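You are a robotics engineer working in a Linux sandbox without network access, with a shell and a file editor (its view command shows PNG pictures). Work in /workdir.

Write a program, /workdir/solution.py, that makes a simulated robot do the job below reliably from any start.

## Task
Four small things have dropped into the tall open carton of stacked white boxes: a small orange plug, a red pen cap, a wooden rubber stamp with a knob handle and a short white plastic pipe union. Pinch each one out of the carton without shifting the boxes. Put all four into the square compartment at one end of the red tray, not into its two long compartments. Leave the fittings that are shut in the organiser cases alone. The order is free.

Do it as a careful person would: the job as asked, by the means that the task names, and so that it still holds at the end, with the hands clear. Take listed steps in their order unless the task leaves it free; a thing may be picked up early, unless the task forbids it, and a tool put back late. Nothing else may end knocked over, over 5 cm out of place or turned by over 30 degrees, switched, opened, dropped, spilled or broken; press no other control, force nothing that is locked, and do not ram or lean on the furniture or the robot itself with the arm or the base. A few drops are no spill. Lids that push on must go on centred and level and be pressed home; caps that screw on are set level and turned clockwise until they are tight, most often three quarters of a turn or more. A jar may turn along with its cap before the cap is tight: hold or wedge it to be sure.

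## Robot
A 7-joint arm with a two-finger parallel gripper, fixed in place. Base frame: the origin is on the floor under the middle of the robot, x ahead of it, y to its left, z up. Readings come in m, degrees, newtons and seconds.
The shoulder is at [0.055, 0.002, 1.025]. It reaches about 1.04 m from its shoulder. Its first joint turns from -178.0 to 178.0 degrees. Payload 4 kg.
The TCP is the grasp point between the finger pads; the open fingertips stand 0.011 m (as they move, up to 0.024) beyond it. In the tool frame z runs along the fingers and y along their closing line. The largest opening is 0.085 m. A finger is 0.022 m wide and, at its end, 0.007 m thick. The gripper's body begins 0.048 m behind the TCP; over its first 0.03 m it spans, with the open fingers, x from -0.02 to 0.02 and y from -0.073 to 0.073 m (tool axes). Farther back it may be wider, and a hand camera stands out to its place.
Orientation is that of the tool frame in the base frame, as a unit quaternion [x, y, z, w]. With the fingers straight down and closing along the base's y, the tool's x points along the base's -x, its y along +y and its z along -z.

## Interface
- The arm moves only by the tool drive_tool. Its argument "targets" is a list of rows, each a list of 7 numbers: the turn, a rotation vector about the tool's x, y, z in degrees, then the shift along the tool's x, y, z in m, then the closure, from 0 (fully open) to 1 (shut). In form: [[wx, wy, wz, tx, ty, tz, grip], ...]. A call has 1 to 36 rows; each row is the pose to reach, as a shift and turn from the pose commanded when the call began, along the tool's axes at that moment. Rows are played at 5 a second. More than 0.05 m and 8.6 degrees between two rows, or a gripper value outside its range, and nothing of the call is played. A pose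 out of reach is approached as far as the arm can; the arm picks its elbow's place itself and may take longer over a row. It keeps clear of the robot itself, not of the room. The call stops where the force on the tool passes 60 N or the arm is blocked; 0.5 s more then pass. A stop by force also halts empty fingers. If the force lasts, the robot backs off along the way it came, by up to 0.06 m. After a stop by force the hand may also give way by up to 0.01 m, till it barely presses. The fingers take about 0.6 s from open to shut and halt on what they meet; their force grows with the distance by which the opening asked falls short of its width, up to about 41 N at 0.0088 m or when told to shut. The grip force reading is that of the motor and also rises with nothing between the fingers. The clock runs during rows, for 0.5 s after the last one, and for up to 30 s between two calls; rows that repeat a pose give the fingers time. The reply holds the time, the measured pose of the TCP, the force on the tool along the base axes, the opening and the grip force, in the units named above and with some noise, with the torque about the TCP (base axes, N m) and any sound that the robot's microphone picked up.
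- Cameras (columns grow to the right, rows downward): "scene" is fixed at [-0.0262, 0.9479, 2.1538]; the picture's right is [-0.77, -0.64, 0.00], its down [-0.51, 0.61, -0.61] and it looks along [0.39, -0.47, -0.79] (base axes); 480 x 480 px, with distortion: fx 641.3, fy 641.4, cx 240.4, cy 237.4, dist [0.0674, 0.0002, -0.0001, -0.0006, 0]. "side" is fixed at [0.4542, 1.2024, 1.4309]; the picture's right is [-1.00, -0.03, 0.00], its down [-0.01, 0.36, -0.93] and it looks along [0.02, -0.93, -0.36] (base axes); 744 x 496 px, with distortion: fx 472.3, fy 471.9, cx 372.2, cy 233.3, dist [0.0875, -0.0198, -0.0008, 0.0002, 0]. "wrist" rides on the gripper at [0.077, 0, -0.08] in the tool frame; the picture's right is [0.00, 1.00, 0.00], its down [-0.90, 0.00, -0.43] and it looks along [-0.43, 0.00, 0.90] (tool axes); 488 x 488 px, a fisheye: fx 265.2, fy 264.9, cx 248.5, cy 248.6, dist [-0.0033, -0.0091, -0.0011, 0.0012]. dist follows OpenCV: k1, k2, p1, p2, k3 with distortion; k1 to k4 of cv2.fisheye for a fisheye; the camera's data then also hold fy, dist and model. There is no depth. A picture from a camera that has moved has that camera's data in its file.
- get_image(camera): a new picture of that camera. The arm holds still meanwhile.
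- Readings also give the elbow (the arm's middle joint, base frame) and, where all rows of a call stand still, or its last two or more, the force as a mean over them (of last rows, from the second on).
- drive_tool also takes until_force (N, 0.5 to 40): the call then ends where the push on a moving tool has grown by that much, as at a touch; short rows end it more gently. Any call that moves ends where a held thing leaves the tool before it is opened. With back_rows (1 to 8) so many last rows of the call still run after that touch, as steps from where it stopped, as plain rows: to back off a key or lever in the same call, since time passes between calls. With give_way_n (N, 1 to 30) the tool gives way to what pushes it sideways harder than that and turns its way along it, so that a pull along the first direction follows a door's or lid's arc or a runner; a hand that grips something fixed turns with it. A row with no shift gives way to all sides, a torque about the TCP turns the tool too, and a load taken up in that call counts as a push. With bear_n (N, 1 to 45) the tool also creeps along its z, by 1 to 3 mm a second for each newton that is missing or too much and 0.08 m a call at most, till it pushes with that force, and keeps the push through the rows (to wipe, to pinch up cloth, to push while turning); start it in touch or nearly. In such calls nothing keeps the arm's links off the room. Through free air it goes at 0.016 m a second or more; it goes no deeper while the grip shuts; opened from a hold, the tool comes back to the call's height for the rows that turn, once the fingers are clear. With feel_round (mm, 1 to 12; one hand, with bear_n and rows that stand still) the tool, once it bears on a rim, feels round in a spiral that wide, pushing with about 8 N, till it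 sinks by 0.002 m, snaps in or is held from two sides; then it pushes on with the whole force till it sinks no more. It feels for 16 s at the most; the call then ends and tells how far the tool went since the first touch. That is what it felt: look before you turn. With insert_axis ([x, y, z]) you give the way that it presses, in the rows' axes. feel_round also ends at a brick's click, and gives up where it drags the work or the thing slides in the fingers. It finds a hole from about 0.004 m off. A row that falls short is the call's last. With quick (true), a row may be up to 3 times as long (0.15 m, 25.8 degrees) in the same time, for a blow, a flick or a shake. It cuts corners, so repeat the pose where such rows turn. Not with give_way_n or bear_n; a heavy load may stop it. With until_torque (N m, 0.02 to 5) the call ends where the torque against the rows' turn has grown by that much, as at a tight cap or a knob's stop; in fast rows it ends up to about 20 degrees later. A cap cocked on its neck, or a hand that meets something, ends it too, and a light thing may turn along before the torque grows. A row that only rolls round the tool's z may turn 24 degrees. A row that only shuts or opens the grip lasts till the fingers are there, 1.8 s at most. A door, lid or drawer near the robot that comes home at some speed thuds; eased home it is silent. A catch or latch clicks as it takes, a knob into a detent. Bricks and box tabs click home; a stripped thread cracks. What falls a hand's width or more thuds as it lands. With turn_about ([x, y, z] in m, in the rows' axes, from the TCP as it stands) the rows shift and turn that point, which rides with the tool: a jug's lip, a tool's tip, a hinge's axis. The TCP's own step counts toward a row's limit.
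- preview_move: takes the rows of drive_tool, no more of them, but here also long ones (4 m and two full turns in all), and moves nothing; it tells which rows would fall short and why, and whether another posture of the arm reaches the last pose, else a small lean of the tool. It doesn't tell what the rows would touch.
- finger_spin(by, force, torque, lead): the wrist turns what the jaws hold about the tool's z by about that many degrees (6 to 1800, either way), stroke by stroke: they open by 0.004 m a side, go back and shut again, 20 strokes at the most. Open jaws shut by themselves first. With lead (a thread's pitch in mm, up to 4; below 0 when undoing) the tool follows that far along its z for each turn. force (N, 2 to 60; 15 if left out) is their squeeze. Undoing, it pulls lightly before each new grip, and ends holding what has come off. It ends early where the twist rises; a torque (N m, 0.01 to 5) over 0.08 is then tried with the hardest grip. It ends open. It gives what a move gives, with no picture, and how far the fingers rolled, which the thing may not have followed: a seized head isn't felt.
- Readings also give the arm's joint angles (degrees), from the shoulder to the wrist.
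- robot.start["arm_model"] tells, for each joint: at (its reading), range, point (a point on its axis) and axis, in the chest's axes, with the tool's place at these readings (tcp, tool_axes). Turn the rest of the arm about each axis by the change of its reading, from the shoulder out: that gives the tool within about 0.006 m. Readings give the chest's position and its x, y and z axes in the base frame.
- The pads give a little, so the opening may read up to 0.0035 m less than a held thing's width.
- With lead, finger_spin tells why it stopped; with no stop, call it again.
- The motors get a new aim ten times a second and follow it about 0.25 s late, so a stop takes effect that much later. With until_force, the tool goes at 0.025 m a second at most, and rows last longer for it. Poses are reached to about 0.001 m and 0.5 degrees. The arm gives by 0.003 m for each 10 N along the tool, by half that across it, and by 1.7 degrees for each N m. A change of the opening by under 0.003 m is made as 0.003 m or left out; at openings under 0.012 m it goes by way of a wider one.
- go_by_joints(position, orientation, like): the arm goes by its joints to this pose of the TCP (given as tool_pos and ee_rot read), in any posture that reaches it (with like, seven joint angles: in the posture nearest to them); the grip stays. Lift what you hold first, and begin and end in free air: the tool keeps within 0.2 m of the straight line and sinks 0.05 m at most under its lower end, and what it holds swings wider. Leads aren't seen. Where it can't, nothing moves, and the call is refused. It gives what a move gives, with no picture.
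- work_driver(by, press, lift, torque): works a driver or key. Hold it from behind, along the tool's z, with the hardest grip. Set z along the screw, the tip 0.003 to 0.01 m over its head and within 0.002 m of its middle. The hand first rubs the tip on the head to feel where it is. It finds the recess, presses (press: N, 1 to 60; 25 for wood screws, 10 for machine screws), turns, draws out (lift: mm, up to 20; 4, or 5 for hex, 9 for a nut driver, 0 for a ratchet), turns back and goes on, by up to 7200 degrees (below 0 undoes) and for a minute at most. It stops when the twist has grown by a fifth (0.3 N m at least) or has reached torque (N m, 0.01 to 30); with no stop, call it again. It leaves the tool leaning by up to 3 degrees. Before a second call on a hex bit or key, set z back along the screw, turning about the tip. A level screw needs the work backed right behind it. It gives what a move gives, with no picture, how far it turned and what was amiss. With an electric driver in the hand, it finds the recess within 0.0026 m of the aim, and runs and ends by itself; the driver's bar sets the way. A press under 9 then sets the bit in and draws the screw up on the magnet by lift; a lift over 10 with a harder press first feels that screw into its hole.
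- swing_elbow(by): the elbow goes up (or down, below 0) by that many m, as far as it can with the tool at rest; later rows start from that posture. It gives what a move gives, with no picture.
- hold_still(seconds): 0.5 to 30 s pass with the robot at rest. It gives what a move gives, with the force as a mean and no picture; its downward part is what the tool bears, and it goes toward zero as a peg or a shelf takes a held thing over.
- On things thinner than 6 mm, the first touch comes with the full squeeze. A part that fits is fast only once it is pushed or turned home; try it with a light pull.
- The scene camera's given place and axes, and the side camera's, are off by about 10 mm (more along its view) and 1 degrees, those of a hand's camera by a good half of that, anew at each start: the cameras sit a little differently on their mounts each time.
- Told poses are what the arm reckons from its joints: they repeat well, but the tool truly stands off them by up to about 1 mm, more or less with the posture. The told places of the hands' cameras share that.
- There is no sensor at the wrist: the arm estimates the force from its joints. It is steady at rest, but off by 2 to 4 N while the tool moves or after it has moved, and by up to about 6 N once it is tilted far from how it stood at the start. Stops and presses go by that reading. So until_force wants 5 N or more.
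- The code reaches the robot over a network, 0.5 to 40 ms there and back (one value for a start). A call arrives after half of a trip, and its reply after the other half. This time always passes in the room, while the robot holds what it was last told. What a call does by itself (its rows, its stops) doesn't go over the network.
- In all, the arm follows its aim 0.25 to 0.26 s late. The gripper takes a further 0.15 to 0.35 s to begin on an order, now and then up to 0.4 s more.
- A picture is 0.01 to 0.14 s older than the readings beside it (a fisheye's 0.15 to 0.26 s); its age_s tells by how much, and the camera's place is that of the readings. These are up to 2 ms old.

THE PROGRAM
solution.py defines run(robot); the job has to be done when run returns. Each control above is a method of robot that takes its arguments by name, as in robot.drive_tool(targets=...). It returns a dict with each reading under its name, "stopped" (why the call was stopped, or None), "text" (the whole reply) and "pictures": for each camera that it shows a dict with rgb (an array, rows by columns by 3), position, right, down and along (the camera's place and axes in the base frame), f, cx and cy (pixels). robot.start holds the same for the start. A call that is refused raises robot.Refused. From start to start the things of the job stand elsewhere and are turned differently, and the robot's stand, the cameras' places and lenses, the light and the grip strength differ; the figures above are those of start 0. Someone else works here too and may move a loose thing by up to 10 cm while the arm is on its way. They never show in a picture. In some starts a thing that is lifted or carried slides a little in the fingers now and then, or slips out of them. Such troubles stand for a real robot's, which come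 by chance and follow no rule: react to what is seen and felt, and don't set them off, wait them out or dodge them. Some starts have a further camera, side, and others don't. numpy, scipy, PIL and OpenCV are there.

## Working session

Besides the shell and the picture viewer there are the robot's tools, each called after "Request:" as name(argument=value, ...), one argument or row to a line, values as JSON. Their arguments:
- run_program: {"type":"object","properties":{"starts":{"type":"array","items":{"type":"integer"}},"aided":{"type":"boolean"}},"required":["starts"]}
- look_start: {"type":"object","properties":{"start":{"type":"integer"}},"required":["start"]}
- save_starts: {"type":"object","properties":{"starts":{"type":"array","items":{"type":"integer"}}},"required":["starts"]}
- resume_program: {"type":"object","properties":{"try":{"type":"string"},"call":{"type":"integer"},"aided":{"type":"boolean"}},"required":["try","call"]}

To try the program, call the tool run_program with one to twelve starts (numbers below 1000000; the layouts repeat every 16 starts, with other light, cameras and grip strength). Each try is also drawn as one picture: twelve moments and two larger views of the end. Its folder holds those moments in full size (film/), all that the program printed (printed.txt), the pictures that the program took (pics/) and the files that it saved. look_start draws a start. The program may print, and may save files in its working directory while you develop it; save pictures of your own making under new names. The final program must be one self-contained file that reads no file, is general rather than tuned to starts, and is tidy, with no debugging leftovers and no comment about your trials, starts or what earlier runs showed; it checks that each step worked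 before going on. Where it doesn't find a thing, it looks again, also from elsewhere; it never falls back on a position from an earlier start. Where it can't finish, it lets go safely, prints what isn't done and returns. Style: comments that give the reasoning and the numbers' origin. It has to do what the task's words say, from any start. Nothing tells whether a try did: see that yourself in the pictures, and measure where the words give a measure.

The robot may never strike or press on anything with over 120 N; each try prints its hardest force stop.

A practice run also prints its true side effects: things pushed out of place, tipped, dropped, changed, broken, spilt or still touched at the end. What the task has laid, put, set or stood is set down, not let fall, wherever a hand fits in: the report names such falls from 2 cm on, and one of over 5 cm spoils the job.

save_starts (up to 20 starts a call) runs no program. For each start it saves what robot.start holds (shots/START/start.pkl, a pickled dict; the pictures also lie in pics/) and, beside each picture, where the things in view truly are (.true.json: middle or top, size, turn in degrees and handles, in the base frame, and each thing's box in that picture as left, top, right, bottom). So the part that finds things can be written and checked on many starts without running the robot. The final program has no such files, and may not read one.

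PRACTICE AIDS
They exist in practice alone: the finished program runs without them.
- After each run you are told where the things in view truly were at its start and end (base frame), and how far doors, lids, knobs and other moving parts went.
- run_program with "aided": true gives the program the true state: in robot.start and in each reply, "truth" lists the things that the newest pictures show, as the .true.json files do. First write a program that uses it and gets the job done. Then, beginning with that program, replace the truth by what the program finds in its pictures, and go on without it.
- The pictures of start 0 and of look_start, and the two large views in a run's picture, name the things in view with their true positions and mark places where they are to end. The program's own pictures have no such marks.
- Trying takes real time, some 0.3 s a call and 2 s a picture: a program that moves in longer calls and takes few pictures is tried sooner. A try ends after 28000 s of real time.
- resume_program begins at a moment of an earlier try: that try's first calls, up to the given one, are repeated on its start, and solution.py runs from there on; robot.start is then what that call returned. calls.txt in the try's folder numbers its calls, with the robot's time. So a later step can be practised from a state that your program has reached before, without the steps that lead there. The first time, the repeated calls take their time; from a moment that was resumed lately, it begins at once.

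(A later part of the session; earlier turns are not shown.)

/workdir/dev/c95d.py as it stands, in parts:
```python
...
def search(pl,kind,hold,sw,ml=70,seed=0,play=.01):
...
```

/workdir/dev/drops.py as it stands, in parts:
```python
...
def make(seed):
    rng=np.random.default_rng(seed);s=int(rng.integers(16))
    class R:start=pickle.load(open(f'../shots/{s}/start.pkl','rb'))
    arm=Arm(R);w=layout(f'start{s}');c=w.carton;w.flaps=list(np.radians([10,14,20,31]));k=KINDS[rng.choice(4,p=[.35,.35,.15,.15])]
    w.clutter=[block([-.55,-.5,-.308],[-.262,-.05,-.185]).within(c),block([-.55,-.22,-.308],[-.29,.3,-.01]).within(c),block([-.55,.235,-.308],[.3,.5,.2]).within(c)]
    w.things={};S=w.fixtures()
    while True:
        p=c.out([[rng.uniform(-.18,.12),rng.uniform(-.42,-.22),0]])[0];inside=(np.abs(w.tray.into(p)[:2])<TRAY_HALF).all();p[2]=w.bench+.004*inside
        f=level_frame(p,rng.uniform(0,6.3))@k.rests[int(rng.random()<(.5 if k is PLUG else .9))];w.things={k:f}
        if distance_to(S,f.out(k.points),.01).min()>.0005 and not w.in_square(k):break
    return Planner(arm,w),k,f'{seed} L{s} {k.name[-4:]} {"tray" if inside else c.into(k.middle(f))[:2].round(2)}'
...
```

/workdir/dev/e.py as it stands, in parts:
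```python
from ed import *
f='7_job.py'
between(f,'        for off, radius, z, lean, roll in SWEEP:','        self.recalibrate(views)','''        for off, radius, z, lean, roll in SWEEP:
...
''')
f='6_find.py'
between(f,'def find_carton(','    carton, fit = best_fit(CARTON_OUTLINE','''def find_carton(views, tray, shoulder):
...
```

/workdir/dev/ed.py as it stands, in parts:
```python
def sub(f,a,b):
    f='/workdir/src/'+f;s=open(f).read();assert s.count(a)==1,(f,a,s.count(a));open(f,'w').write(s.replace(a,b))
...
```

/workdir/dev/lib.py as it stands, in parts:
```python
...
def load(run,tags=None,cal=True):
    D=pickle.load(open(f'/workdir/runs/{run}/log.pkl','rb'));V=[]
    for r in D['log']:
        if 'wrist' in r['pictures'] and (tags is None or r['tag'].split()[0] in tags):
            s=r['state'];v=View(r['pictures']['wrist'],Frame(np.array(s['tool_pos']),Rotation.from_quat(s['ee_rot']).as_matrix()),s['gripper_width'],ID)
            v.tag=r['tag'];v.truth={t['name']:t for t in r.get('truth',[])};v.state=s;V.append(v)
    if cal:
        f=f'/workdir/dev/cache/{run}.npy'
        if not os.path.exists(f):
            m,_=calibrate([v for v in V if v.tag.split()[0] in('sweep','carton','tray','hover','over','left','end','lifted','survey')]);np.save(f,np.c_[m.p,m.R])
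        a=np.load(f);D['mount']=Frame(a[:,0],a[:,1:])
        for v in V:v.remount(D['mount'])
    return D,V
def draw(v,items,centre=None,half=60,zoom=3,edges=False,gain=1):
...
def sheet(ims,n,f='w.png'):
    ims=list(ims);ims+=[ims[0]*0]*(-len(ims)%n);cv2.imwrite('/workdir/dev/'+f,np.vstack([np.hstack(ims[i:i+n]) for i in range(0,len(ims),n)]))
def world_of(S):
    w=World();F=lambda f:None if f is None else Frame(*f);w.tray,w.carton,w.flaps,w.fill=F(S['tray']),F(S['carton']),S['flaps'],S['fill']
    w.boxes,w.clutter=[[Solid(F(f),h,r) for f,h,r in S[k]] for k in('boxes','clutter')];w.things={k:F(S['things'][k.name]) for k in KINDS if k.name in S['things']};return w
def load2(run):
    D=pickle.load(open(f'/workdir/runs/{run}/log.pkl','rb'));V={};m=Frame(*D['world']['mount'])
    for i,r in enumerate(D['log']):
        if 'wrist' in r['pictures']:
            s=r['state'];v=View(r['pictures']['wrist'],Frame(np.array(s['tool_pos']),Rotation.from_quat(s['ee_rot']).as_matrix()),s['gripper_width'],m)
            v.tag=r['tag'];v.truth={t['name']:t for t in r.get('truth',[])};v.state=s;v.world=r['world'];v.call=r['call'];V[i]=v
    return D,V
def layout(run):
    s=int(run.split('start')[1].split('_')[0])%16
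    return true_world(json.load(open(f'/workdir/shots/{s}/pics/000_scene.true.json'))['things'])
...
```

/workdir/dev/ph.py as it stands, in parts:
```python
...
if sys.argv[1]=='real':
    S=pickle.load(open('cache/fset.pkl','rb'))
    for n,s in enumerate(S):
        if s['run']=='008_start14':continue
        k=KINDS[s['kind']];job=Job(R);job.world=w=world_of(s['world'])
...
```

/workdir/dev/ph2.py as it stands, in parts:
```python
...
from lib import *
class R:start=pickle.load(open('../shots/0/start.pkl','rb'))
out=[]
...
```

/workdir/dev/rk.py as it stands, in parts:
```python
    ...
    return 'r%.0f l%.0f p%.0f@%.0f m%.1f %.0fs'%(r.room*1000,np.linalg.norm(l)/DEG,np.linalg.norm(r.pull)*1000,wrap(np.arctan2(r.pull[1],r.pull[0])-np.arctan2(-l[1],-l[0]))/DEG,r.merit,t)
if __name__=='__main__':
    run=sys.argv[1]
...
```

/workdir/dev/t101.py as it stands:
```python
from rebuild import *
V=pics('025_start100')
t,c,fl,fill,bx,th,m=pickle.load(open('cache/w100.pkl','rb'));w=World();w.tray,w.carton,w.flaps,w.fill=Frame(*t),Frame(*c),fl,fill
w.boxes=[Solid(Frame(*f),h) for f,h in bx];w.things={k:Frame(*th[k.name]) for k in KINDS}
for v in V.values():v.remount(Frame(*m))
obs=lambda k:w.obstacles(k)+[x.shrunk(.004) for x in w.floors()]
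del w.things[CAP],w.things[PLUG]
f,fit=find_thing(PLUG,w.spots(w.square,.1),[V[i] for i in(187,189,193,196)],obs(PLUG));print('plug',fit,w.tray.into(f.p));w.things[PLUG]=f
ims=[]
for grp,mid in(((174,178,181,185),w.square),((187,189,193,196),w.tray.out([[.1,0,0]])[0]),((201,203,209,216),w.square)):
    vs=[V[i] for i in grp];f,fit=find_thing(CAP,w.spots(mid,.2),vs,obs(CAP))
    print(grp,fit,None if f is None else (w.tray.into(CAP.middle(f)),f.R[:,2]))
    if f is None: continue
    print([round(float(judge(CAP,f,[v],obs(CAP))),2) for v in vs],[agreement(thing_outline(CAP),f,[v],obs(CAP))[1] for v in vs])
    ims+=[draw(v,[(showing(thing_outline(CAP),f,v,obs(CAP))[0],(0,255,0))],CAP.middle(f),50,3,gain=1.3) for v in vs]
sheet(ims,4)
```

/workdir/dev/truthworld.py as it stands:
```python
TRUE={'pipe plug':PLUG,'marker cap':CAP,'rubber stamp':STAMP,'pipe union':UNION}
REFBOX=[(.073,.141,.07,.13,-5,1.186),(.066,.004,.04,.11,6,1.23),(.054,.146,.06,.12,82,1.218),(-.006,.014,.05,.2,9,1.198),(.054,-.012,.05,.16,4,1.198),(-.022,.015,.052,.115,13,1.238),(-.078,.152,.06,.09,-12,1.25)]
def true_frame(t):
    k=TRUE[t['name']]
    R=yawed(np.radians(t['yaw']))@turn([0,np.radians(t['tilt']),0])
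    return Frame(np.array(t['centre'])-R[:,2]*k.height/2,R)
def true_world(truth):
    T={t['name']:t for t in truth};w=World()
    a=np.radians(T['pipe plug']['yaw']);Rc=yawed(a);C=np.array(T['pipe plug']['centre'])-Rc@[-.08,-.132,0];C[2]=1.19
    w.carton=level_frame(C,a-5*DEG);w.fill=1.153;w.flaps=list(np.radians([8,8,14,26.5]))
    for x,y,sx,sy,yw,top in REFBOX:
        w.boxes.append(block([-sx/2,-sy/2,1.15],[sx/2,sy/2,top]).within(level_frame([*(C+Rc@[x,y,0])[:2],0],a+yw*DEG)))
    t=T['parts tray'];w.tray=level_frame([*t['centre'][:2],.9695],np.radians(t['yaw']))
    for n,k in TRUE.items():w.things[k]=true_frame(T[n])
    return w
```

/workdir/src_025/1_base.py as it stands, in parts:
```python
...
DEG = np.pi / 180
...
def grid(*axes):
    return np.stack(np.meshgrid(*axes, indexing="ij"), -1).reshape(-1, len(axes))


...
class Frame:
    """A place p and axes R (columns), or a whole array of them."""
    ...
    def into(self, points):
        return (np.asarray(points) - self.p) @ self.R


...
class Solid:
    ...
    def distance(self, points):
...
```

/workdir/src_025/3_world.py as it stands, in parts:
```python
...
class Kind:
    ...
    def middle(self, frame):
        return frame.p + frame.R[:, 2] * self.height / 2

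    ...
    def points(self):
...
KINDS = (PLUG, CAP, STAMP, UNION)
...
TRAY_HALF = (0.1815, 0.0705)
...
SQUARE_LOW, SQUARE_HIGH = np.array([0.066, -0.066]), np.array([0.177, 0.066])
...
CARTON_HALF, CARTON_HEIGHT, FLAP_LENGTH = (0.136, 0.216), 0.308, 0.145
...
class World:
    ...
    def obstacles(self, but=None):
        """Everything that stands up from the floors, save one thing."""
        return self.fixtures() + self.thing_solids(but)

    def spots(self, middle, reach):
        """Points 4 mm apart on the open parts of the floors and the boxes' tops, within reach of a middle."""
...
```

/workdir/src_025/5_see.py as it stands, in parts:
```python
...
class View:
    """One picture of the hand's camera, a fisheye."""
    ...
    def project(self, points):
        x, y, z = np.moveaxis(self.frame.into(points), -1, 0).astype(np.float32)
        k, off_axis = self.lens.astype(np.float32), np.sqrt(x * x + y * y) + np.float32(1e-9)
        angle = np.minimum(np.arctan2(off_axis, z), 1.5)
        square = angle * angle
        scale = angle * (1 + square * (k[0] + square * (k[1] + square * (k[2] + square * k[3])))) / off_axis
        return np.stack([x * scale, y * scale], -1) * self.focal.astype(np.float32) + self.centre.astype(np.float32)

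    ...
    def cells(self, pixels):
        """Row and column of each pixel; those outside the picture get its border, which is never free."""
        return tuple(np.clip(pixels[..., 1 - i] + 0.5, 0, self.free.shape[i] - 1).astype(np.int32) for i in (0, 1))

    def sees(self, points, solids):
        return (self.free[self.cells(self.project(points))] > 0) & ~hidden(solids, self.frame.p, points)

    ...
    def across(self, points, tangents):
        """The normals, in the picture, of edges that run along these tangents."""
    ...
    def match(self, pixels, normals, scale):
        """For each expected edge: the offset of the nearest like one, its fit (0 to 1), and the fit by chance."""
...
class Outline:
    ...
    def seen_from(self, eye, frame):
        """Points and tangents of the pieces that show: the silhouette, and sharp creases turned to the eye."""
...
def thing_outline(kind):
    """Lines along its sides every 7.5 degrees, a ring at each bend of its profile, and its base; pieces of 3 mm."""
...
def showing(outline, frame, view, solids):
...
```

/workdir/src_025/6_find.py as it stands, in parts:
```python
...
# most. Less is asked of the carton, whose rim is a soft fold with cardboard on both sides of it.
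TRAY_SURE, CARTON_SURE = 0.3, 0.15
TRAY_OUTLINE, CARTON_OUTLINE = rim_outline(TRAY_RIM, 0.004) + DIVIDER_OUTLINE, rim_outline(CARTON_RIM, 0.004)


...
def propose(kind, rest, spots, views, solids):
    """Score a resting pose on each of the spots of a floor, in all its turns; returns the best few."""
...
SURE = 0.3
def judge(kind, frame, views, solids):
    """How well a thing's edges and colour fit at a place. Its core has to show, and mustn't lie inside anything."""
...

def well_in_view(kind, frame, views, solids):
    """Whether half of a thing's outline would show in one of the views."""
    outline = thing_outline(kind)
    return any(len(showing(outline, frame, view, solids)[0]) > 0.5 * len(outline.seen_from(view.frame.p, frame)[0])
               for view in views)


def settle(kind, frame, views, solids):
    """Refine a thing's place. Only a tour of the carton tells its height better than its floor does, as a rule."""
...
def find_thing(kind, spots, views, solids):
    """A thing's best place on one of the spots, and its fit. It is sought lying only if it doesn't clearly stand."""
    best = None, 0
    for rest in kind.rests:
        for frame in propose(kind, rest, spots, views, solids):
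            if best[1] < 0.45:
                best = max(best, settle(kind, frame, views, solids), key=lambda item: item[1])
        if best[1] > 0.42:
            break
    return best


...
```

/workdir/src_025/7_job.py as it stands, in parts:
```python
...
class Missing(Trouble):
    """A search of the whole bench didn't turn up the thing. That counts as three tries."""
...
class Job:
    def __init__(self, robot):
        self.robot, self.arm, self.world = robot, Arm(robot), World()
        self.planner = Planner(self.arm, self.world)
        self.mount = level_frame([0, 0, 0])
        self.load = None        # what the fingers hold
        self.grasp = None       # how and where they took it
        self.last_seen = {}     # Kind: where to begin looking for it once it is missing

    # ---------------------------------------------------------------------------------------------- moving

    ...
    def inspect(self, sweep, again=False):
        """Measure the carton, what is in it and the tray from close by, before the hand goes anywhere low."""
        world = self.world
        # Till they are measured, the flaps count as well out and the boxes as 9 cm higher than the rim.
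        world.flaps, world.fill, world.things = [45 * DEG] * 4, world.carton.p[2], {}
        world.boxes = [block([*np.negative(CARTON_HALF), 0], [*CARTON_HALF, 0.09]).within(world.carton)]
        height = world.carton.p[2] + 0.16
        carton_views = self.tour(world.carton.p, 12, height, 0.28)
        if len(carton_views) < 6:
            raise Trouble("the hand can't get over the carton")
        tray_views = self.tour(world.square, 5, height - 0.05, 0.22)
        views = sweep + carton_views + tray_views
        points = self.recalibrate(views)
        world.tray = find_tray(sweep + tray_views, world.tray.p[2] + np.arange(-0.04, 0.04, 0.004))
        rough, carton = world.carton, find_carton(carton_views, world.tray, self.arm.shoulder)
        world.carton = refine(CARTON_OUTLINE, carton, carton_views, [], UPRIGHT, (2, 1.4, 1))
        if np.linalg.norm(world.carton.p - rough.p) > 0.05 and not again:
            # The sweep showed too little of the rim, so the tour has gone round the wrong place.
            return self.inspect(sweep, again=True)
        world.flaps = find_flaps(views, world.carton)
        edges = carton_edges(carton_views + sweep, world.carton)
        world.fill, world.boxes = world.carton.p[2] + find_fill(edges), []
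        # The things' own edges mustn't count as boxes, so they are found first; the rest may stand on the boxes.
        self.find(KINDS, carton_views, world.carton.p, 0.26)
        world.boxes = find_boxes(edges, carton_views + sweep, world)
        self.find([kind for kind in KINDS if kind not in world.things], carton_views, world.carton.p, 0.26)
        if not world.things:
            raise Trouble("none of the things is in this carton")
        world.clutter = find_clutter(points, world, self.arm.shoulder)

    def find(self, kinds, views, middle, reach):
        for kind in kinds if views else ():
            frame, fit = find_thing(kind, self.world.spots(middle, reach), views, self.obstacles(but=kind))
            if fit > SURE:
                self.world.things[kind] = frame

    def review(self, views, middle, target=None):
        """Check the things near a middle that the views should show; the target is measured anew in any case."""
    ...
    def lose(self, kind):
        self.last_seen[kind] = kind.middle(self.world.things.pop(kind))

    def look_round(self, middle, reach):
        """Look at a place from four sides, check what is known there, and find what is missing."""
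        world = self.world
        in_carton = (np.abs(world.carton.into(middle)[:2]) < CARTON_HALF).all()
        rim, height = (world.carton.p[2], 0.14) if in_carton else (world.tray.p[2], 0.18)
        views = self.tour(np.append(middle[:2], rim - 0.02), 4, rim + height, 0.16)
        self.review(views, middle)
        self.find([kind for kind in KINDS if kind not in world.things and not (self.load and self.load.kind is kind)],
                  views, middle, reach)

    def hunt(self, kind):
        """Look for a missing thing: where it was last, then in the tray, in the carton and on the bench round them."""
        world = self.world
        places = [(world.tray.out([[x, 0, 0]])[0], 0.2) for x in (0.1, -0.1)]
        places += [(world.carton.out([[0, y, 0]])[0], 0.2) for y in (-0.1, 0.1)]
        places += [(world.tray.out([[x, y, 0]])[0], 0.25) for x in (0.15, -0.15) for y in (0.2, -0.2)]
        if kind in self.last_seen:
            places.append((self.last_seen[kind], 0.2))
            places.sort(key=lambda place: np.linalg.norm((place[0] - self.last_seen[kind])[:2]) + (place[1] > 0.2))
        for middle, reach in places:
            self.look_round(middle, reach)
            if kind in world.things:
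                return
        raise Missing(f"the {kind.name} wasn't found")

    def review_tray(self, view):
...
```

```bash
cd /workdir/dev && sleep 45; cat ph0.txt | tail -2; cat > ph3.py <<'E'
from lib import *
class R:start=pickle.load(open('../shots/0/start.pkl','rb'))
mk=lambda pics,m:[View(p,Frame(np.array(st['tool_pos']),Rotation.from_quat(st['ee_rot']).as_matrix()),st['gripper_width'],Frame(*m)) for p,st in pics]
def raw(k,f,V,S):
    """per piece: view, fit, chance, ext(1), ext(1.5), outward normal, colour"""
    o=thing_outline(k);rows=[]
    for i,v in enumerate(V):
        p,t=showing(o,f,v,S)
        if not len(p):continue
        px,nr=v.project(p),v.across(p,t);_,fit,ch=v.match(px,nr,1.)
        L=k.height+.005;E=[np.max([v.match(v.project(p+s*L*t),v.across(p+s*L*t,t),sc)[1] for s in(-1,1)],0) for sc in(1,1.5)]
        out=nr*np.sign(((px-v.project(k.middle(f)))*nr).sum(1))[:,None]
        rows.append(np.c_[np.full(len(p),i),fit,ch,E[0],E[1],out,np.full(len(p),len(o.seen_from(v.frame.p,f)[0]))])
    core=f.out((k.points[::5]-[0,0,k.height/2])*.6+[0,0,k.height/2]);seen=np.array([v.sees(core,S) for v in V])
    hsv=np.vstack([v.hsv[v.cells(v.project(core))][s] for v,s in zip(V,seen)]).astype(float)
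    return dict(rows=np.vstack(rows),judge=judge(k,f,V,S),hsv=np.median(hsv,0) if len(hsv) else None,kind=KINDS.index(k),nv=len(V))
if __name__=='__main__':
  out=[]
  if sys.argv[1]=='ph':
    ims=[]
    for n in(0,1):
      for s in pickle.load(open(f'cache/phantoms{n}.pkl','rb')):
        job=Job(R);job.world=w=world_of(s['world']);w.things={};V=mk(s['pics'],s['mount']);done=set()
        for ki,f,fit in sorted(s['cands'],key=lambda c:-c[2]):
            k,f=KINDS[ki],Frame(*f);r=raw(k,f,V,job.obstacles(k));out.append(dict(r,name=s['run'][9:],at=w.tray.into(k.middle(f)).round(3)))
            if ki>=2 and ki not in done and fit>.29:
                done.add(ki);v=max(V,key=lambda v:judge(k,f,[v],job.obstacles(k)));ims.append(draw(v,[(showing(thing_outline(k),f,v,job.obstacles(k))[0],(0,255,0))],k.middle(f),50,2))
    sheet(ims,6)
  else:
    for n,s in enumerate(pickle.load(open('cache/fset.pkl','rb'))):
        if s['run']=='008_start14':continue
        k=KINDS[s['kind']];job=Job(R);job.world=w=world_of(s['world']);V=mk(s['pics'],s['mount'])
        job.review(V,s['c']);job.find([k],V,s['c']+[.03,.02,0],.2)
        if k in w.things and np.linalg.norm(k.middle(w.things[k])-s['c'])<.008:out.append(dict(raw(k,w.things[k],V,job.obstacles(k)),name=f'f{n}',at=s['c'].round(2)))
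    for run in sorted(glob.glob('../runs/0[12][0290]*/log.pkl')):
        run=run.split('/')[2]
        if run[:3] not in('012','019','020'):continue
        D,V=load2(run);L=list(V.values());sv=[v for v in L if v.tag.startswith('survey')];w=world_of(L[len(sv)].world);job=Job(R);job.world=w
        for k,f in w.things.items():out.append(dict(raw(k,f,sv[-17:-5],job.obstacles(k)),name='s'+run[9:],at=f.p.round(2)))
        w=job.world=world_of(D['world'])
        for k,f in w.things.items():
            if well_in_view(k,f,L[-3:],job.obstacles(k)):out.append(dict(raw(k,f,L[-3:],job.obstacles(k)),name='e'+run[9:],at=f.p.round(2)))
  pickle.dump(out,open(f'cache/raw_{sys.argv[1]}.pkl','wb'));print(len(out))
E
(python ph3.py real > ph3r.txt 2>&1 &); python ph3.py ph; sleep 200; cat ph3r.txt
```

```text
020_start60 9
020_start62 10
337
```

View /workdir/dev/w.png

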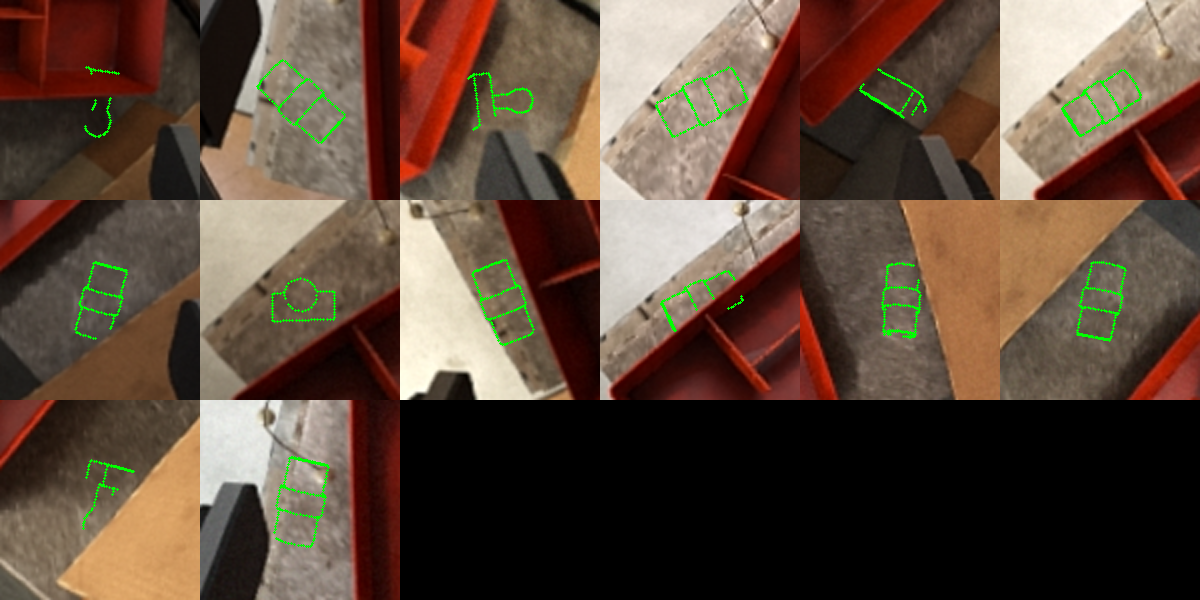

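```bash
cd /workdir/dev && sleep 100; cat ph3r.txt; cat > ph4.py <<'E'
import pickle,numpy as np
np.set_printoptions(precision=2,suppress=True,linewidth=220)
P,T=[pickle.load(open(f'cache/raw_{n}.pkl','rb')) for n in('ph','real')]
def score(r,mode):
    R=r['rows'];v,fit,ch,e1,e15=R[:,:5].T;n=len(R);base=(fit-ch).sum()/(n+10);fac=r['judge']/max(base,1e-3)
    s=(fit-ch)*(1-{0:0*e1,1:e1,2:e15}[mode[0]])
    if mode[2]:s=s/np.mean(1-{0:0*e1,1:e1,2:e15}[mode[0]])**mode[2]
    tot=s.sum()-mode[1]*sum(np.linalg.norm(s[v==i]@R[v==i,5:7]) for i in np.unique(v))
    return fac*tot/(n+10)
for mode in((0,0,0),(1,0,0),(2,0,0),(0,1,0),(1,1,0),(2,1,0),(1,.5,0),(2,.5,0)):
    print(mode)
    for k in range(4):
        p=sorted([score(r,mode) for r in P if r['kind']==k and r['judge']>.3])[::-1];t=sorted((score(r,mode),r['name']) for r in T if r['kind']==k and r['judge']>.3)
        print('  ',k,len(p),np.array(p[:6]),'|',' '.join('%.2f:%s'%x for x in t[:7]))
E
python ph4.py
```

```text
Traceback (most recent call last):
  File "/workdir/dev/ph4.py", line 3, in <module>
    P,T=[pickle.load(open(f'cache/raw_{n}.pkl','rb')) for n in('ph','real')]
                     ~~~~^^^^^^^^^^^^^^^^^^^^^^^^^^^
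FileNotFoundError: [Errno 2] No such file or directory: 'cache/raw_real.pkl'
```

```bash
cd /workdir/dev && for i in $(seq 50); do [ -f cache/raw_real.pkl ] && break; pgrep -f "ph3.py real" >/dev/null || break; sleep 10; done; cat ph3r.txt; python ph4.py
```

```text
213
(0, 0, 0)
   0 25 [0.42 0.42 0.41 0.38 0.36 0.36] | 0.32:f36 0.33:e41 0.34:e44 0.35:e55 0.35:e47 0.35:e49 0.38:e45
   1 37 [0.41 0.4  0.4  0.4  0.4  0.39] | 0.31:f1 0.32:f43 0.40:e52 0.44:e43 0.45:e41 0.45:f19 0.46:e59
   2 5 [0.34 0.32 0.31 0.31 0.3 ] | 0.40:f39 0.44:e47 0.44:e60 0.44:f2 0.45:e42 0.47:f5 0.47:s47
   3 11 [0.34 0.32 0.32 0.31 0.31 0.31] | 0.44:f13 0.45:e43 0.46:f3 0.46:f22 0.47:f6 0.48:s47 0.49:f54
(1, 0, 0)
   0 25 [0.26 0.25 0.25 0.25 0.24 0.23] | 0.24:e44 0.25:e41 0.26:f36 0.27:e47 0.27:e49 0.30:e55 0.31:e58
   1 37 [0.38 0.38 0.33 0.32 0.32 0.31] | 0.26:f43 0.28:f1 0.32:e47 0.32:e49 0.33:e52 0.34:e41 0.35:e60
   2 5 [0.3  0.26 0.24 0.21 0.18] | 0.31:f39 0.32:f5 0.33:e60 0.34:e47 0.38:f2 0.39:e42 0.39:e62
   3 11 [0.29 0.26 0.25 0.24 0.24 0.24] | 0.34:f13 0.34:e43 0.37:s47 0.37:f3 0.39:s59 0.40:f22 0.40:s43
(2, 0, 0)
   0 25 [0.23 0.22 0.21 0.21 0.2  0.19] | 0.20:e44 0.22:e41 0.22:e47 0.22:f36 0.23:e49 0.27:e54 0.27:e55
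   1 37 [0.37 0.36 0.28 0.28 0.27 0.27] | 0.23:f43 0.26:f1 0.26:e47 0.26:e49 0.29:e52 0.30:e54 0.30:e60
   2 5 [0.28 0.23 0.22 0.17 0.15] | 0.27:f5 0.28:f39 0.29:e60 0.29:e47 0.34:e44 0.34:e41 0.35:e62
   3 11 [0.26 0.24 0.22 0.22 0.21 0.21] | 0.30:e43 0.31:f13 0.32:s47 0.33:f3 0.34:s59 0.34:s43 0.35:s49
(0, 1, 0)
   0 25 [0.28 0.28 0.24 0.24 0.23 0.21] | 0.19:e44 0.22:f36 0.24:f42 0.24:e49 0.25:e55 0.28:e45 0.29:e47
   1 37 [0.28 0.27 0.26 0.25 0.25 0.25] | 0.19:f43 0.25:f1 0.27:e41 0.27:e47 0.29:f15 0.30:e52 0.32:e43
   2 5 [0.26 0.19 0.17 0.16 0.04] | 0.26:f2 0.27:f47 0.27:f5 0.29:f30 0.29:f39 0.32:f31 0.34:s47
   3 11 [0.27 0.22 0.21 0.19 0.19 0.17] | 0.30:f6 0.32:e43 0.36:f13 0.38:s57 0.38:s50 0.39:f3 0.40:s41
(1, 1, 0)
   0 25 [0.14 0.13 0.13 0.11 0.11 0.11] | 0.14:e44 0.16:f36 0.19:e41 0.19:e49 0.20:f42 0.20:e47 0.21:e55
   1 37 [0.11 0.08 0.08 0.07 0.07 0.07] | 0.16:f43 0.17:e47 0.21:e41 0.21:e54 0.22:e49 0.22:f1 0.23:e51
   2 5 [0.21 0.13 0.13 0.13 0.03] | 0.19:f5 0.21:f2 0.22:f39 0.23:f47 0.24:e60 0.25:f30 0.26:f31
   3 11 [0.2  0.17 0.15 0.14 0.13 0.13] | 0.23:e43 0.27:f6 0.27:f13 0.31:f16 0.31:f3 0.32:s47 0.32:s50
(2, 1, 0)
   0 25 [0.13 0.11 0.09 0.09 0.09 0.08] | 0.12:e44 0.14:f36 0.16:e49 0.16:e41 0.17:e47 0.18:f42 0.19:e55
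   1 37 [0.07 0.06 0.06 0.06 0.05 0.05] | 0.14:e47 0.14:f43 0.17:e54 0.18:e49 0.19:e51 0.19:e60 0.19:e41
   2 5 [0.19 0.12 0.12 0.11 0.03] | 0.16:f5 0.19:f2 0.19:f39 0.21:f47 0.21:e60 0.23:f31 0.23:f30
   3 11 [0.17 0.15 0.13 0.12 0.11 0.11] | 0.20:e43 0.24:f13 0.25:f6 0.28:s47 0.28:f3 0.28:f16 0.28:s59
(1, 0.5, 0)
   0 25 [0.2  0.18 0.18 0.17 0.16 0.16] | 0.19:e44 0.21:f36 0.22:e41 0.23:e49 0.23:e47 0.26:e55 0.26:f42
   1 37 [0.22 0.22 0.18 0.17 0.16 0.16] | 0.21:f43 0.24:e47 0.25:f1 0.27:e49 0.28:e41 0.29:e54 0.29:e52
   2 5 [0.24 0.22 0.19 0.17 0.1 ] | 0.26:f5 0.27:f39 0.29:e60 0.30:f2 0.31:e47 0.32:f47 0.32:f30
   3 11 [0.22 0.21 0.21 0.21 0.18 0.18] | 0.29:e43 0.31:f13 0.34:f6 0.34:s47 0.34:f3 0.35:s59 0.36:s50
(2, 0.5, 0)
   0 25 [0.17 0.15 0.15 0.14 0.14 0.13] | 0.16:e44 0.18:f36 0.19:e41 0.20:e47 0.20:e49 0.23:e55 0.23:f42
   1 37 [0.21 0.21 0.15 0.14 0.14 0.14] | 0.19:f43 0.20:e47 0.22:e49 0.23:f1 0.24:e54 0.25:e60 0.25:e41
   2 5 [0.21 0.2  0.17 0.14 0.09] | 0.21:f5 0.24:f39 0.25:e60 0.27:e47 0.27:f2 0.29:f47 0.30:f30
   3 11 [0.19 0.19 0.18 0.18 0.16 0.16] | 0.25:e43 0.27:f13 0.30:s47 0.31:f3 0.31:s59 0.31:s43 0.31:f6
```

```bash
cd /workdir/dev && cat ed.py && cat > e9.py <<'E'
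from ed import *
sub('6_find.py','''SURE = 0.3
''','''SURE = 0.3
CLEAR = 0.37    # the grain of a wooden bench can pass for a large thing up to this
''')
sub('6_find.py','''def well_in_view(''','''def stands_out(kind, frame, views, solids):
    """The share of a thing's outline that lies on edges of its own; as a rule that is over half of all that fits.

    A crease of the tray runs on past a thing and lies along one side of it. So an edge counts only where it is gone
    a thing's length further on, and as far as edges on the other side make up for it.
    """
    total, count = 0.0, 0
    for view in views:
        points, tangents = showing(thing_outline(kind), frame, view, solids)
        slid = points + np.multiply.outer([0, -1, 1], (kind.height + 0.005) * tangents)
        pixels, normals = view.project(slid), view.across(slid, tangents)
        _, fit, chance = view.match(pixels, normals, 1.0)
        own = (fit[0] - chance[0]) * (1 - fit[1:].max(0))
        sides = np.sign(((pixels[0] - view.project(kind.middle(frame))) * normals[0]).sum(1))
        total, count = total + own.sum() - np.linalg.norm(own * sides @ normals[0]), count + len(points)
    return total / (count + 10)


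def well_in_view(''')
sub('6_find.py','''                best = max(best, settle(kind, frame, views, solids), key=lambda item: item[1])
''','''                frame, fit = settle(kind, frame, views, solids)
                if fit > best[1]:
                    fit = min(fit, 2 * stands_out(kind, frame, views, solids))
                    best = max(best, (frame, fit), key=lambda item: item[1])
''')
sub('7_job.py','''        self.last_seen = {}     # Kind: where to begin looking for it once it is missing
''','''        self.last_seen = {}     # Kind: where to begin looking for it once it is missing
        self.doubts = {}        # Kind: its fit, where it was found but not clearly
''')
sub('7_job.py','''        world.flaps, world.fill, world.things = [45 * DEG] * 4, world.carton.p[2], {}
''','''        world.flaps, world.fill, world.things, self.doubts = [45 * DEG] * 4, world.carton.p[2], {}, {}
''')
sub('7_job.py','''            if fit > SURE:
                self.world.things[kind] = frame
''','''            if fit > self.doubts.get(kind, SURE):
                self.world.things[kind], self.doubts[kind] = frame, fit
                if fit > CLEAR:
                    del self.doubts[kind]

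    def unsure(self, kind):
        return kind in self.doubts or not (kind in self.world.things or self.load and self.load.kind is kind)
''')
sub('7_job.py','''        self.last_seen[kind] = kind.middle(self.world.things.pop(kind))
''','''        self.last_seen[kind] = kind.middle(self.world.things.pop(kind))
        self.doubts.pop(kind, None)
''')
sub('7_job.py','''        self.find([kind for kind in KINDS if kind not in world.things and not (self.load and self.load.kind is kind)],
                  views, middle, reach)
''','''        self.find([kind for kind in KINDS if self.unsure(kind)], views, middle, reach)
''')
sub('7_job.py','''        """Look for a missing thing: where it was last, then in the tray, in the carton and on the bench round them."""
''','''        """Look for a missing thing: where it was last, then in the tray, in the carton and on the bench round them.

        A doubtful find is taken only if no other place has a better one.
        """
''')
sub('7_job.py','''            if kind in world.things:
                return
        raise Missing(f"the {kind.name} wasn't found")
''','''            if not self.unsure(kind):
                return
        if kind not in world.things:
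            raise Missing(f"the {kind.name} wasn't found")
''')
E
python e9.py && cat > ph5.py <<'E'
from ph3 import *
for s in pickle.load(open(f'cache/phantoms{sys.argv[1]}.pkl','rb')):
    job=Job(R);job.world=w=world_of(s['world']);w.things={};V=mk(s['pics'],s['mount']);b={}
    for ki,f,fit in s['cands']:
        k=KINDS[ki];b[ki]=max(b.get(ki,0),min(fit,2*stands_out(k,Frame(*f),V,job.obstacles(k))))
    print(s['run'],{k:round(float(v),2) for k,v in b.items()})
E
python ph5.py 0 & python ph5.py 1; wait; python t101.py; (python ftest.py 0 > f0.txt &  python ftest.py 1 > f1.txt; wait); cat f0.txt f1.txt
```

```text
def sub(f,a,b):
    f='/workdir/src/'+f;s=open(f).read();assert s.count(a)==1,(f,a,s.count(a));open(f,'w').write(s.replace(a,b))
def between(f,a,b,new):
    f='/workdir/src/'+f;s=open(f).read();i=s.index(a);j=s.index(b,i) if b else len(s);open(f,'w').write(s[:i]+new+s[j:])
012_start42 {0: 0.25, 1: 0.15, 2: 0.32, 3: 0.29}
012_start44 {0: 0.11, 2: 0.03, 3: 0.23}
012_start46 {1: 0.14, 2: 0.15, 3: 0.31}
019_start49 {1: 0.0}
019_start51 {0: 0.08, 1: 0.15, 3: 0.27}
019_start53 {0: 0.29, 1: 0.15, 2: 0.05, 3: 0.26}
019_start55 {0: 0.26, 2: 0.18}
020_start57 {0: 0.16, 2: 0.28, 3: 0.24}
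020_start59 {0: 0.11, 1: 0.18, 2: 0.26, 3: 0.26}
020_start61 {0: 0.11, 1: 0.2, 3: 0.26}
012_start41 {0: 0.0, 1: 0.25, 3: 0.26}
012_start43 {0: 0.11, 1: 0.1, 2: 0.26, 3: 0.21}
012_start45 {0: 0.24, 1: 0.26, 3: 0.29}
012_start47 {0: 0.19, 1: 0.26, 2: 0.26, 3: 0.29}
019_start50 {0: 0.13, 3: 0.28}
019_start52 {0: 0.0, 1: 0.27, 3: 0.17}
019_start54 {0: 0.15, 1: 0.17, 2: 0.25, 3: 0.32}
020_start56 {0: 0.2, 1: 0.16, 2: 0.25, 3: 0.15}
020_start58 {0: 0.14, 1: 0.25, 2: 0.27, 3: 0.29}
020_start60 {0: 0.21, 1: 0.19, 2: 0.18}
020_start62 {1: 0.01, 3: 0.3}
plug 0.45613894 [ 0.1013 -0.0066 -0.0835]
(174, 178, 181, 185) 0.12208838 (array([ 0.1085,  0.0092, -0.0625]), array([ 0.,  0., -1.]))
[0.19, 0.24, 0.15, -0.01] [26, 53, 53, 44]
(187, 189, 193, 196) 0.1815766 (array([ 0.1109,  0.0041, -0.0625]), array([0., 0., 1.]))
[0.11, 0.22, 0.18, 0.09] [27, 47, 58, 48]
(201, 203, 209, 216) 0.2978885 (array([ 0.0978,  0.0012, -0.0625]), array([0., 0., 1.]))
[0.39, 0.36, 0.07, 0.01] [47, 41, 24, 24]
17 18 union 73 z0.92 -- --  1
32 65  plug 105 z0.90 -- -- --
35 65  plug 90 z0.90 -- -- --
43 70 n cap 90 z0.89  0 -- --
bad 10 of 54 time 498
1 12 n cap 89 z0.89  1  4 --
33 65 stamp 115 z1.11 -- -- --
36 65  plug 90 z0.90  3 -- --
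48 73 stamp 91 z0.90 -- -- --
bad 9 of 54 time 405
```

```bash
cd /workdir/dev && cat > ph6.py <<'E'
from ph3 import *
S=pickle.load(open('cache/fset.pkl','rb'));ims=[]
for n in map(int,sys.argv[2:]):
    s=S[n];k=KINDS[s['kind']];job=Job(R);job.world=w=world_of(s['world']);V=mk(s['pics'],s['mount']);job.review(V,s['c']);so=job.obstacles(k)
    for off in([.03,.02,0],[-.0213,.0327,0],[.0027,-.0413,0]):
        sp=w.spots(s['c']+off,.2);C=[]
        for rest in k.rests:
            for f in propose(k,rest,sp,V,so):
                if np.linalg.norm(k.middle(f)-s['c'])<.03:
                    f,fit=settle(k,f,V,so);C.append((round(float(fit),2),round(float(2*stands_out(k,f,V,so)),2),round(np.linalg.norm(k.middle(f)-s['c'])*1000)))
        print(n,k.name,sorted(C)[::-1][:4],flush=True)
    ims+=[draw(v,[(s['c'][None],(0,255,0))],s['c'],40,3,gain=1.3) for v in V]
sheet(ims,4,sys.argv[1])
E
python ph6.py w.png 1 36 43 17 & python ph6.py w2.png 32 35 48 33; wait; python -c "
import cv2,numpy as np;cv2.imwrite('w.png',np.hstack([cv2.imread('w.png'),cv2.imread('w2.png')]))"
```

```text
1 red pen cap [(0.31, 0.44, 1), (0.29, 0.36, 1), (0.21, 0.12, 26), (0.16, 0.03, 25)]
32 orange plug [(0.3, 0.32, 3), (0.27, 0.19, 5), (0.27, 0.18, 7), (0.26, 0.25, 10)]
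1 red pen cap [(0.34, 0.33, 4), (0.31, 0.44, 1), (0.21, 0.12, 26), (0.18, 0.18, 26)]
32 orange plug [(0.3, 0.32, 3), (0.28, 0.19, 7), (0.27, 0.19, 5), (0.26, 0.25, 10)]
1 red pen cap [(0.31, 0.44, 1), (0.29, 0.36, 1), (0.21, 0.11, 26), (0.18, 0.19, 26)]
32 orange plug [(0.3, 0.32, 3), (0.27, 0.19, 5), (0.26, 0.25, 10), (0.26, 0.25, 8)]
36 orange plug [(0.32, 0.33, 3), (0.29, 0.12, 23), (0.24, 0.12, 6), (0.21, 0.18, 4)]
35 orange plug [(0.27, 0.24, 16), (0.21, 0.19, 23), (0.19, 0.1, 5), (0.15, 0.05, 14)]
36 orange plug [(0.21, 0.19, 4), (0.12, 0.13, 22), (0.11, 0.11, 5), (0.09, 0.05, 3)]
35 orange plug [(0.18, 0.08, 5), (0.16, 0.03, 28), (0.15, 0.06, 14), (0.14, 0.12, 14)]
36 orange plug [(0.29, 0.11, 23), (0.26, 0.22, 6), (0.21, 0.18, 4), (0.12, 0.14, 6)]
35 orange plug [(0.27, 0.23, 16), (0.18, 0.08, 5), (0.17, 0.02, 27), (0.16, 0.04, 28)]
43 red pen cap [(0.32, 0.32, 1), (0.28, 0.24, 7), (0.27, 0.22, 7), (0.23, 0.1, 16)]
43 red pen cap [(0.28, 0.24, 7), (0.27, 0.22, 7), (0.23, 0.1, 16), (0.22, 0.09, 15)]
48 rubber stamp [(0.21, 0.13, 20), (0.17, 0.06, 18), (0.15, 0.14, 10), (0.0, 0.44, 2)]
43 red pen cap [(0.32, 0.32, 1), (0.28, 0.24, 7), (0.27, 0.22, 7), (0.24, 0.09, 16)]
17 pipe union []
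48 rubber stamp [(0.21, 0.14, 20), (0.17, 0.12, 13), (0.15, 0.18, 12), (0.14, 0.19, 11)]
17 pipe union []
17 pipe union [(0.54, 0.81, 1), (0.15, 0.17, 27)]
48 rubber stamp [(0.19, 0.17, 13), (0.16, 0.13, 12), (0.0, 0.44, 2), (0.0, 0.19, 9)]
33 rubber stamp []
33 rubber stamp []
33 rubber stamp []
```

View /workdir/dev/w.png

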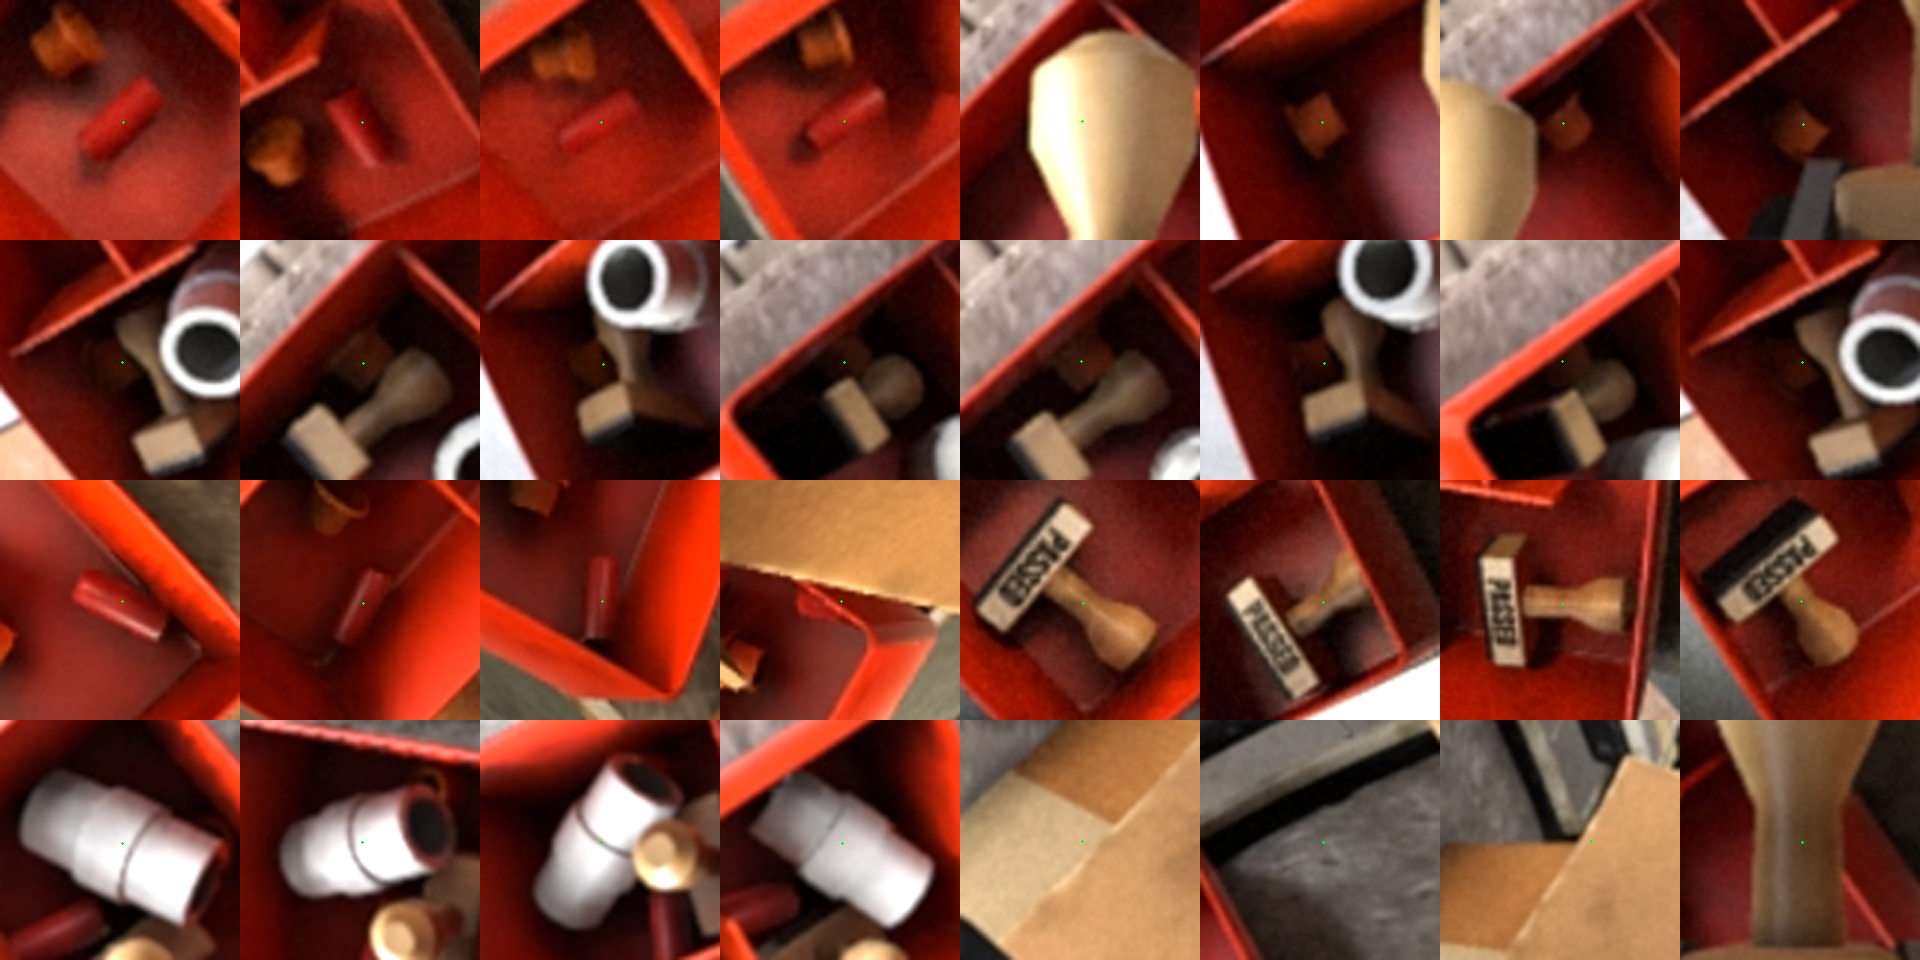

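```bash
cd /workdir/dev && cat > ph7.py <<'E'
from ph3 import *
S=pickle.load(open('cache/fset.pkl','rb'));s=S[48];k=KINDS[s['kind']];job=Job(R);job.world=w=world_of(s['world']);V=mk(s['pics'],s['mount'])
print({x.name:(x.middle(f),f.R[2,2]) for x,f in w.things.items()},s['c']);job.review(V,s['c']);so=job.obstacles(k)
print({x.name:(x.middle(f),f.R[2,2]) for x,f in w.things.items()})
for rest in k.rests:
  for f in propose(k,rest,w.spots(s['c']+[.03,.02,0],.2),V,so):
    if np.linalg.norm(k.middle(f)-s['c'])<.03:
        f,fit=settle(k,f,V,so)
        if np.linalg.norm(k.middle(f)-s['c'])<.004:
            core=f.out((k.points[::5]-[0,0,k.height/2])*.6+[0,0,k.height/2]);print(fit,[(i,x.distance(core).min(),x.frame.p,x.half) for i,x in enumerate(so) if x.distance(core).min()<0])
E
python ph7.py
```

```text
{'orange plug': (array([ 0.4619, -0.2797,  0.8887]), np.float64(-0.9999999999999997)), 'red pen cap': (array([ 0.4082, -0.4526,  0.8894]), np.float64(2.2204460492503123e-16)), 'pipe union': (array([ 0.2418, -0.7027,  1.1949]), np.float64(0.9999999999999999))} [ 0.477 -0.262  0.901]
{'orange plug': (array([ 0.4608, -0.2819,  0.8887]), np.float64(-0.9999999999999997)), 'red pen cap': (array([ 0.4082, -0.4526,  0.8894]), np.float64(2.2204460492503123e-16)), 'pipe union': (array([ 0.2418, -0.7027,  1.1949]), np.float64(0.9999999999999999))}
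0.0 [(82, np.float64(-0.004660287447124762), array([ 0.4608, -0.2819,  0.8877]), array([0.0114, 0.0114, 0.009 ]))]
```

```bash
cd /workdir/dev && cat > carry.py <<'E'
import re,glob,numpy as np
for f in sorted(glob.glob('../runs/019*/log.txt')+glob.glob('../runs/020*/log.txt')):
    L=[l for l in open(f) if re.match(r'\d+ ',l)];out=[]
    for i,l in enumerate(L):
        if 'pinch drive_tool' in l and 'deliver' in L[i+1]:
            P=lambda l:np.array(eval(re.search(r' t [\d.]+ (\[.*?\])',l).group(1)));s=''
            for j in range(i+1,i+9):
                if 'picture' in L[j]:break
                m=re.search(r'(drive_tool|go_by_joints|swing_elbow|hold_still) (\d+)',L[j]);d=P(L[j])-P(L[j-1])
                s+=' %s%s(%.0f,%.0f)'%(m.group(1)[0],m.group(2),100*np.hypot(*d[:2]),100*d[2])
            out.append(s+' z%.2f'%max(P(x)[2] for x in L[i:j]))
    print(f.split('/')[2][9:],' |'.join(out))
E
python carry.py
```

```text
49  d1(0,3) d15(34,-0) d12(0,-20) z1.26 | d1(0,2) d12(28,0) d12(0,-20) z1.27 | d1(0,2) d17(35,0) d12(0,-20) z1.30 | d1(0,2) d14(40,0) d12(0,-20) z1.30
50  d1(0,2) d14(33,0) d12(0,-21) z1.26 | d1(0,2) d15(34,0) d12(0,-20) z1.26 | d1(0,2) d17(39,0) d12(0,-20) z1.30 | d1(0,2) d19(45,0) d12(0,-20) z1.31
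51  d1(0,3) d14(33,-0) d12(0,-20) z1.26 | d1(0,2) d12(28,-0) d12(0,-19) z1.27 | d1(0,3) d15(34,0) d12(0,-20) z1.30 | d1(0,2) d20(46,0) d12(0,-20) z1.31
52  d1(0,3) d14(33,-0) d12(0,-20) z1.26 | d1(0,2) d31(30,-0) d12(0,-20) z1.26 | d1(0,2) d12(27,0) d12(0,-20) z1.30 | d1(0,3) d21(49,0) d12(0,-20) z1.30
53  d1(0,2) d14(33,0) d12(0,-21) z1.26 | d1(0,2) d12(28,-0) d12(0,-20) z1.27 | d1(0,3) d18(33,-0) d12(0,-20) z1.30 | d1(0,2) d18(42,0) d12(0,-20) z1.30
54  d1(0,3) d13(28,-0) d12(0,-20) z1.26 | d1(0,3) d9(21,-0) d12(0,-20) z1.27 | d1(0,2) d12(24,-0) d12(0,-20) z1.30 | d1(0,2) d16(35,0) d12(0,-20) z1.30
55  d1(0,3) d21(33,-0) d12(0,-20) z1.26 | d1(0,3) d10(28,0) d12(0,-20) z1.26 | d1(0,3) d10(28,0) d12(0,-20) z1.30 | d1(0,2) d23(47,-0) d12(0,-20) z1.30
56  d1(0,2) d32(33,0) d12(0,-20) z1.26 | d1(0,2) d13(29,-0) d12(0,-19) z1.26 | d1(0,2) d17(35,0) d12(0,-20) z1.30 | d1(0,2) d18(43,0) d12(0,-20) z1.30
57  d1(0,2) d14(33,0) d12(0,-20) z1.26 | d1(0,2) d13(29,0) d12(0,-20) z1.27 | d1(0,2) d11(25,0) d12(0,-20) z1.30 | d4(1,2) d26(52,-0) d11(0,-19) z1.30
58  d1(0,2) d13(30,0) d12(0,-20) z1.26 | d1(0,2) d11(26,0) d12(0,-20) z1.27 | d1(0,2) d13(32,0) d12(0,-20) z1.30 | d1(0,2) d17(39,0) d12(0,-20) z1.30
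59  d1(0,3) d9(21,-0) d12(0,-21) z1.26 | d1(0,2) d11(25,0) d12(0,-20) z1.27 | d1(0,2) d12(27,-0) d12(0,-20) z1.30 | d1(0,2) d15(34,1) d12(0,-20) z1.31
60  d1(0,3) d15(34,-0) d12(0,-20) z1.26 | d1(0,3) d12(28,0) d12(0,-20) z1.27 | d1(0,2) d15(28,0) d12(0,-20) z1.30 | d1(0,2) d18(46,0) d12(0,-20) z1.30
61  d1(0,3) d12(33,-0) d12(0,-20) z1.26 | d1(0,2) d14(32,0) d12(0,-20) z1.27 | d1(0,2) d15(35,-0) d12(0,-20) z1.30 | d1(0,2) d15(37,0) d12(0,-20) z1.30
62  d1(0,3) d15(34,-0) d12(0,-20) z1.26 | d1(0,3) d12(28,-0) d12(0,-20) z1.26 | d1(0,3) d20(28,-0) d12(0,-20) z1.30 | d1(0,2) d17(46,0) d12(0,-20) z1.30
```

```bash
cd /workdir/dev && cat > lay.py <<'E'
from lib import *
ims=[]
for s in range(16):
    w=layout(f'start{s}');c=w.carton;im=np.zeros((330,240,3),np.uint8);P=lambda q:np.c_[(.3+q[:,0])*400,(.28-q[:,1])*400].astype(np.int32)
    R_=lambda fr,lo,hi,col:cv2.polylines(im,[cv2.convexHull(P(c.into(fr.out(grid([lo[0],hi[0]],[lo[1],hi[1]],[0])))))],True,col,1)
    R_(c,np.negative(CARTON_HALF),CARTON_HALF,(80,160,220));R_(c,[-.136,-.29],[.136,-.216],(40,80,110));R_(w.tray,np.negative(TRAY_HALF),TRAY_HALF,(0,0,255));R_(w.tray,SQUARE_LOW,SQUARE_HIGH,(0,255,255))
    for k,f in w.things.items():cv2.line(im,*[tuple(map(int,x)) for x in P(c.into(np.array([f.p,w.square])))],(120,120,120),1)
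    cv2.putText(im,str(s),(5,20),0,.6,(255,255,255));ims.append(im)
sheet(ims,8)
E
python lay.py
```

```text
(no output)
```

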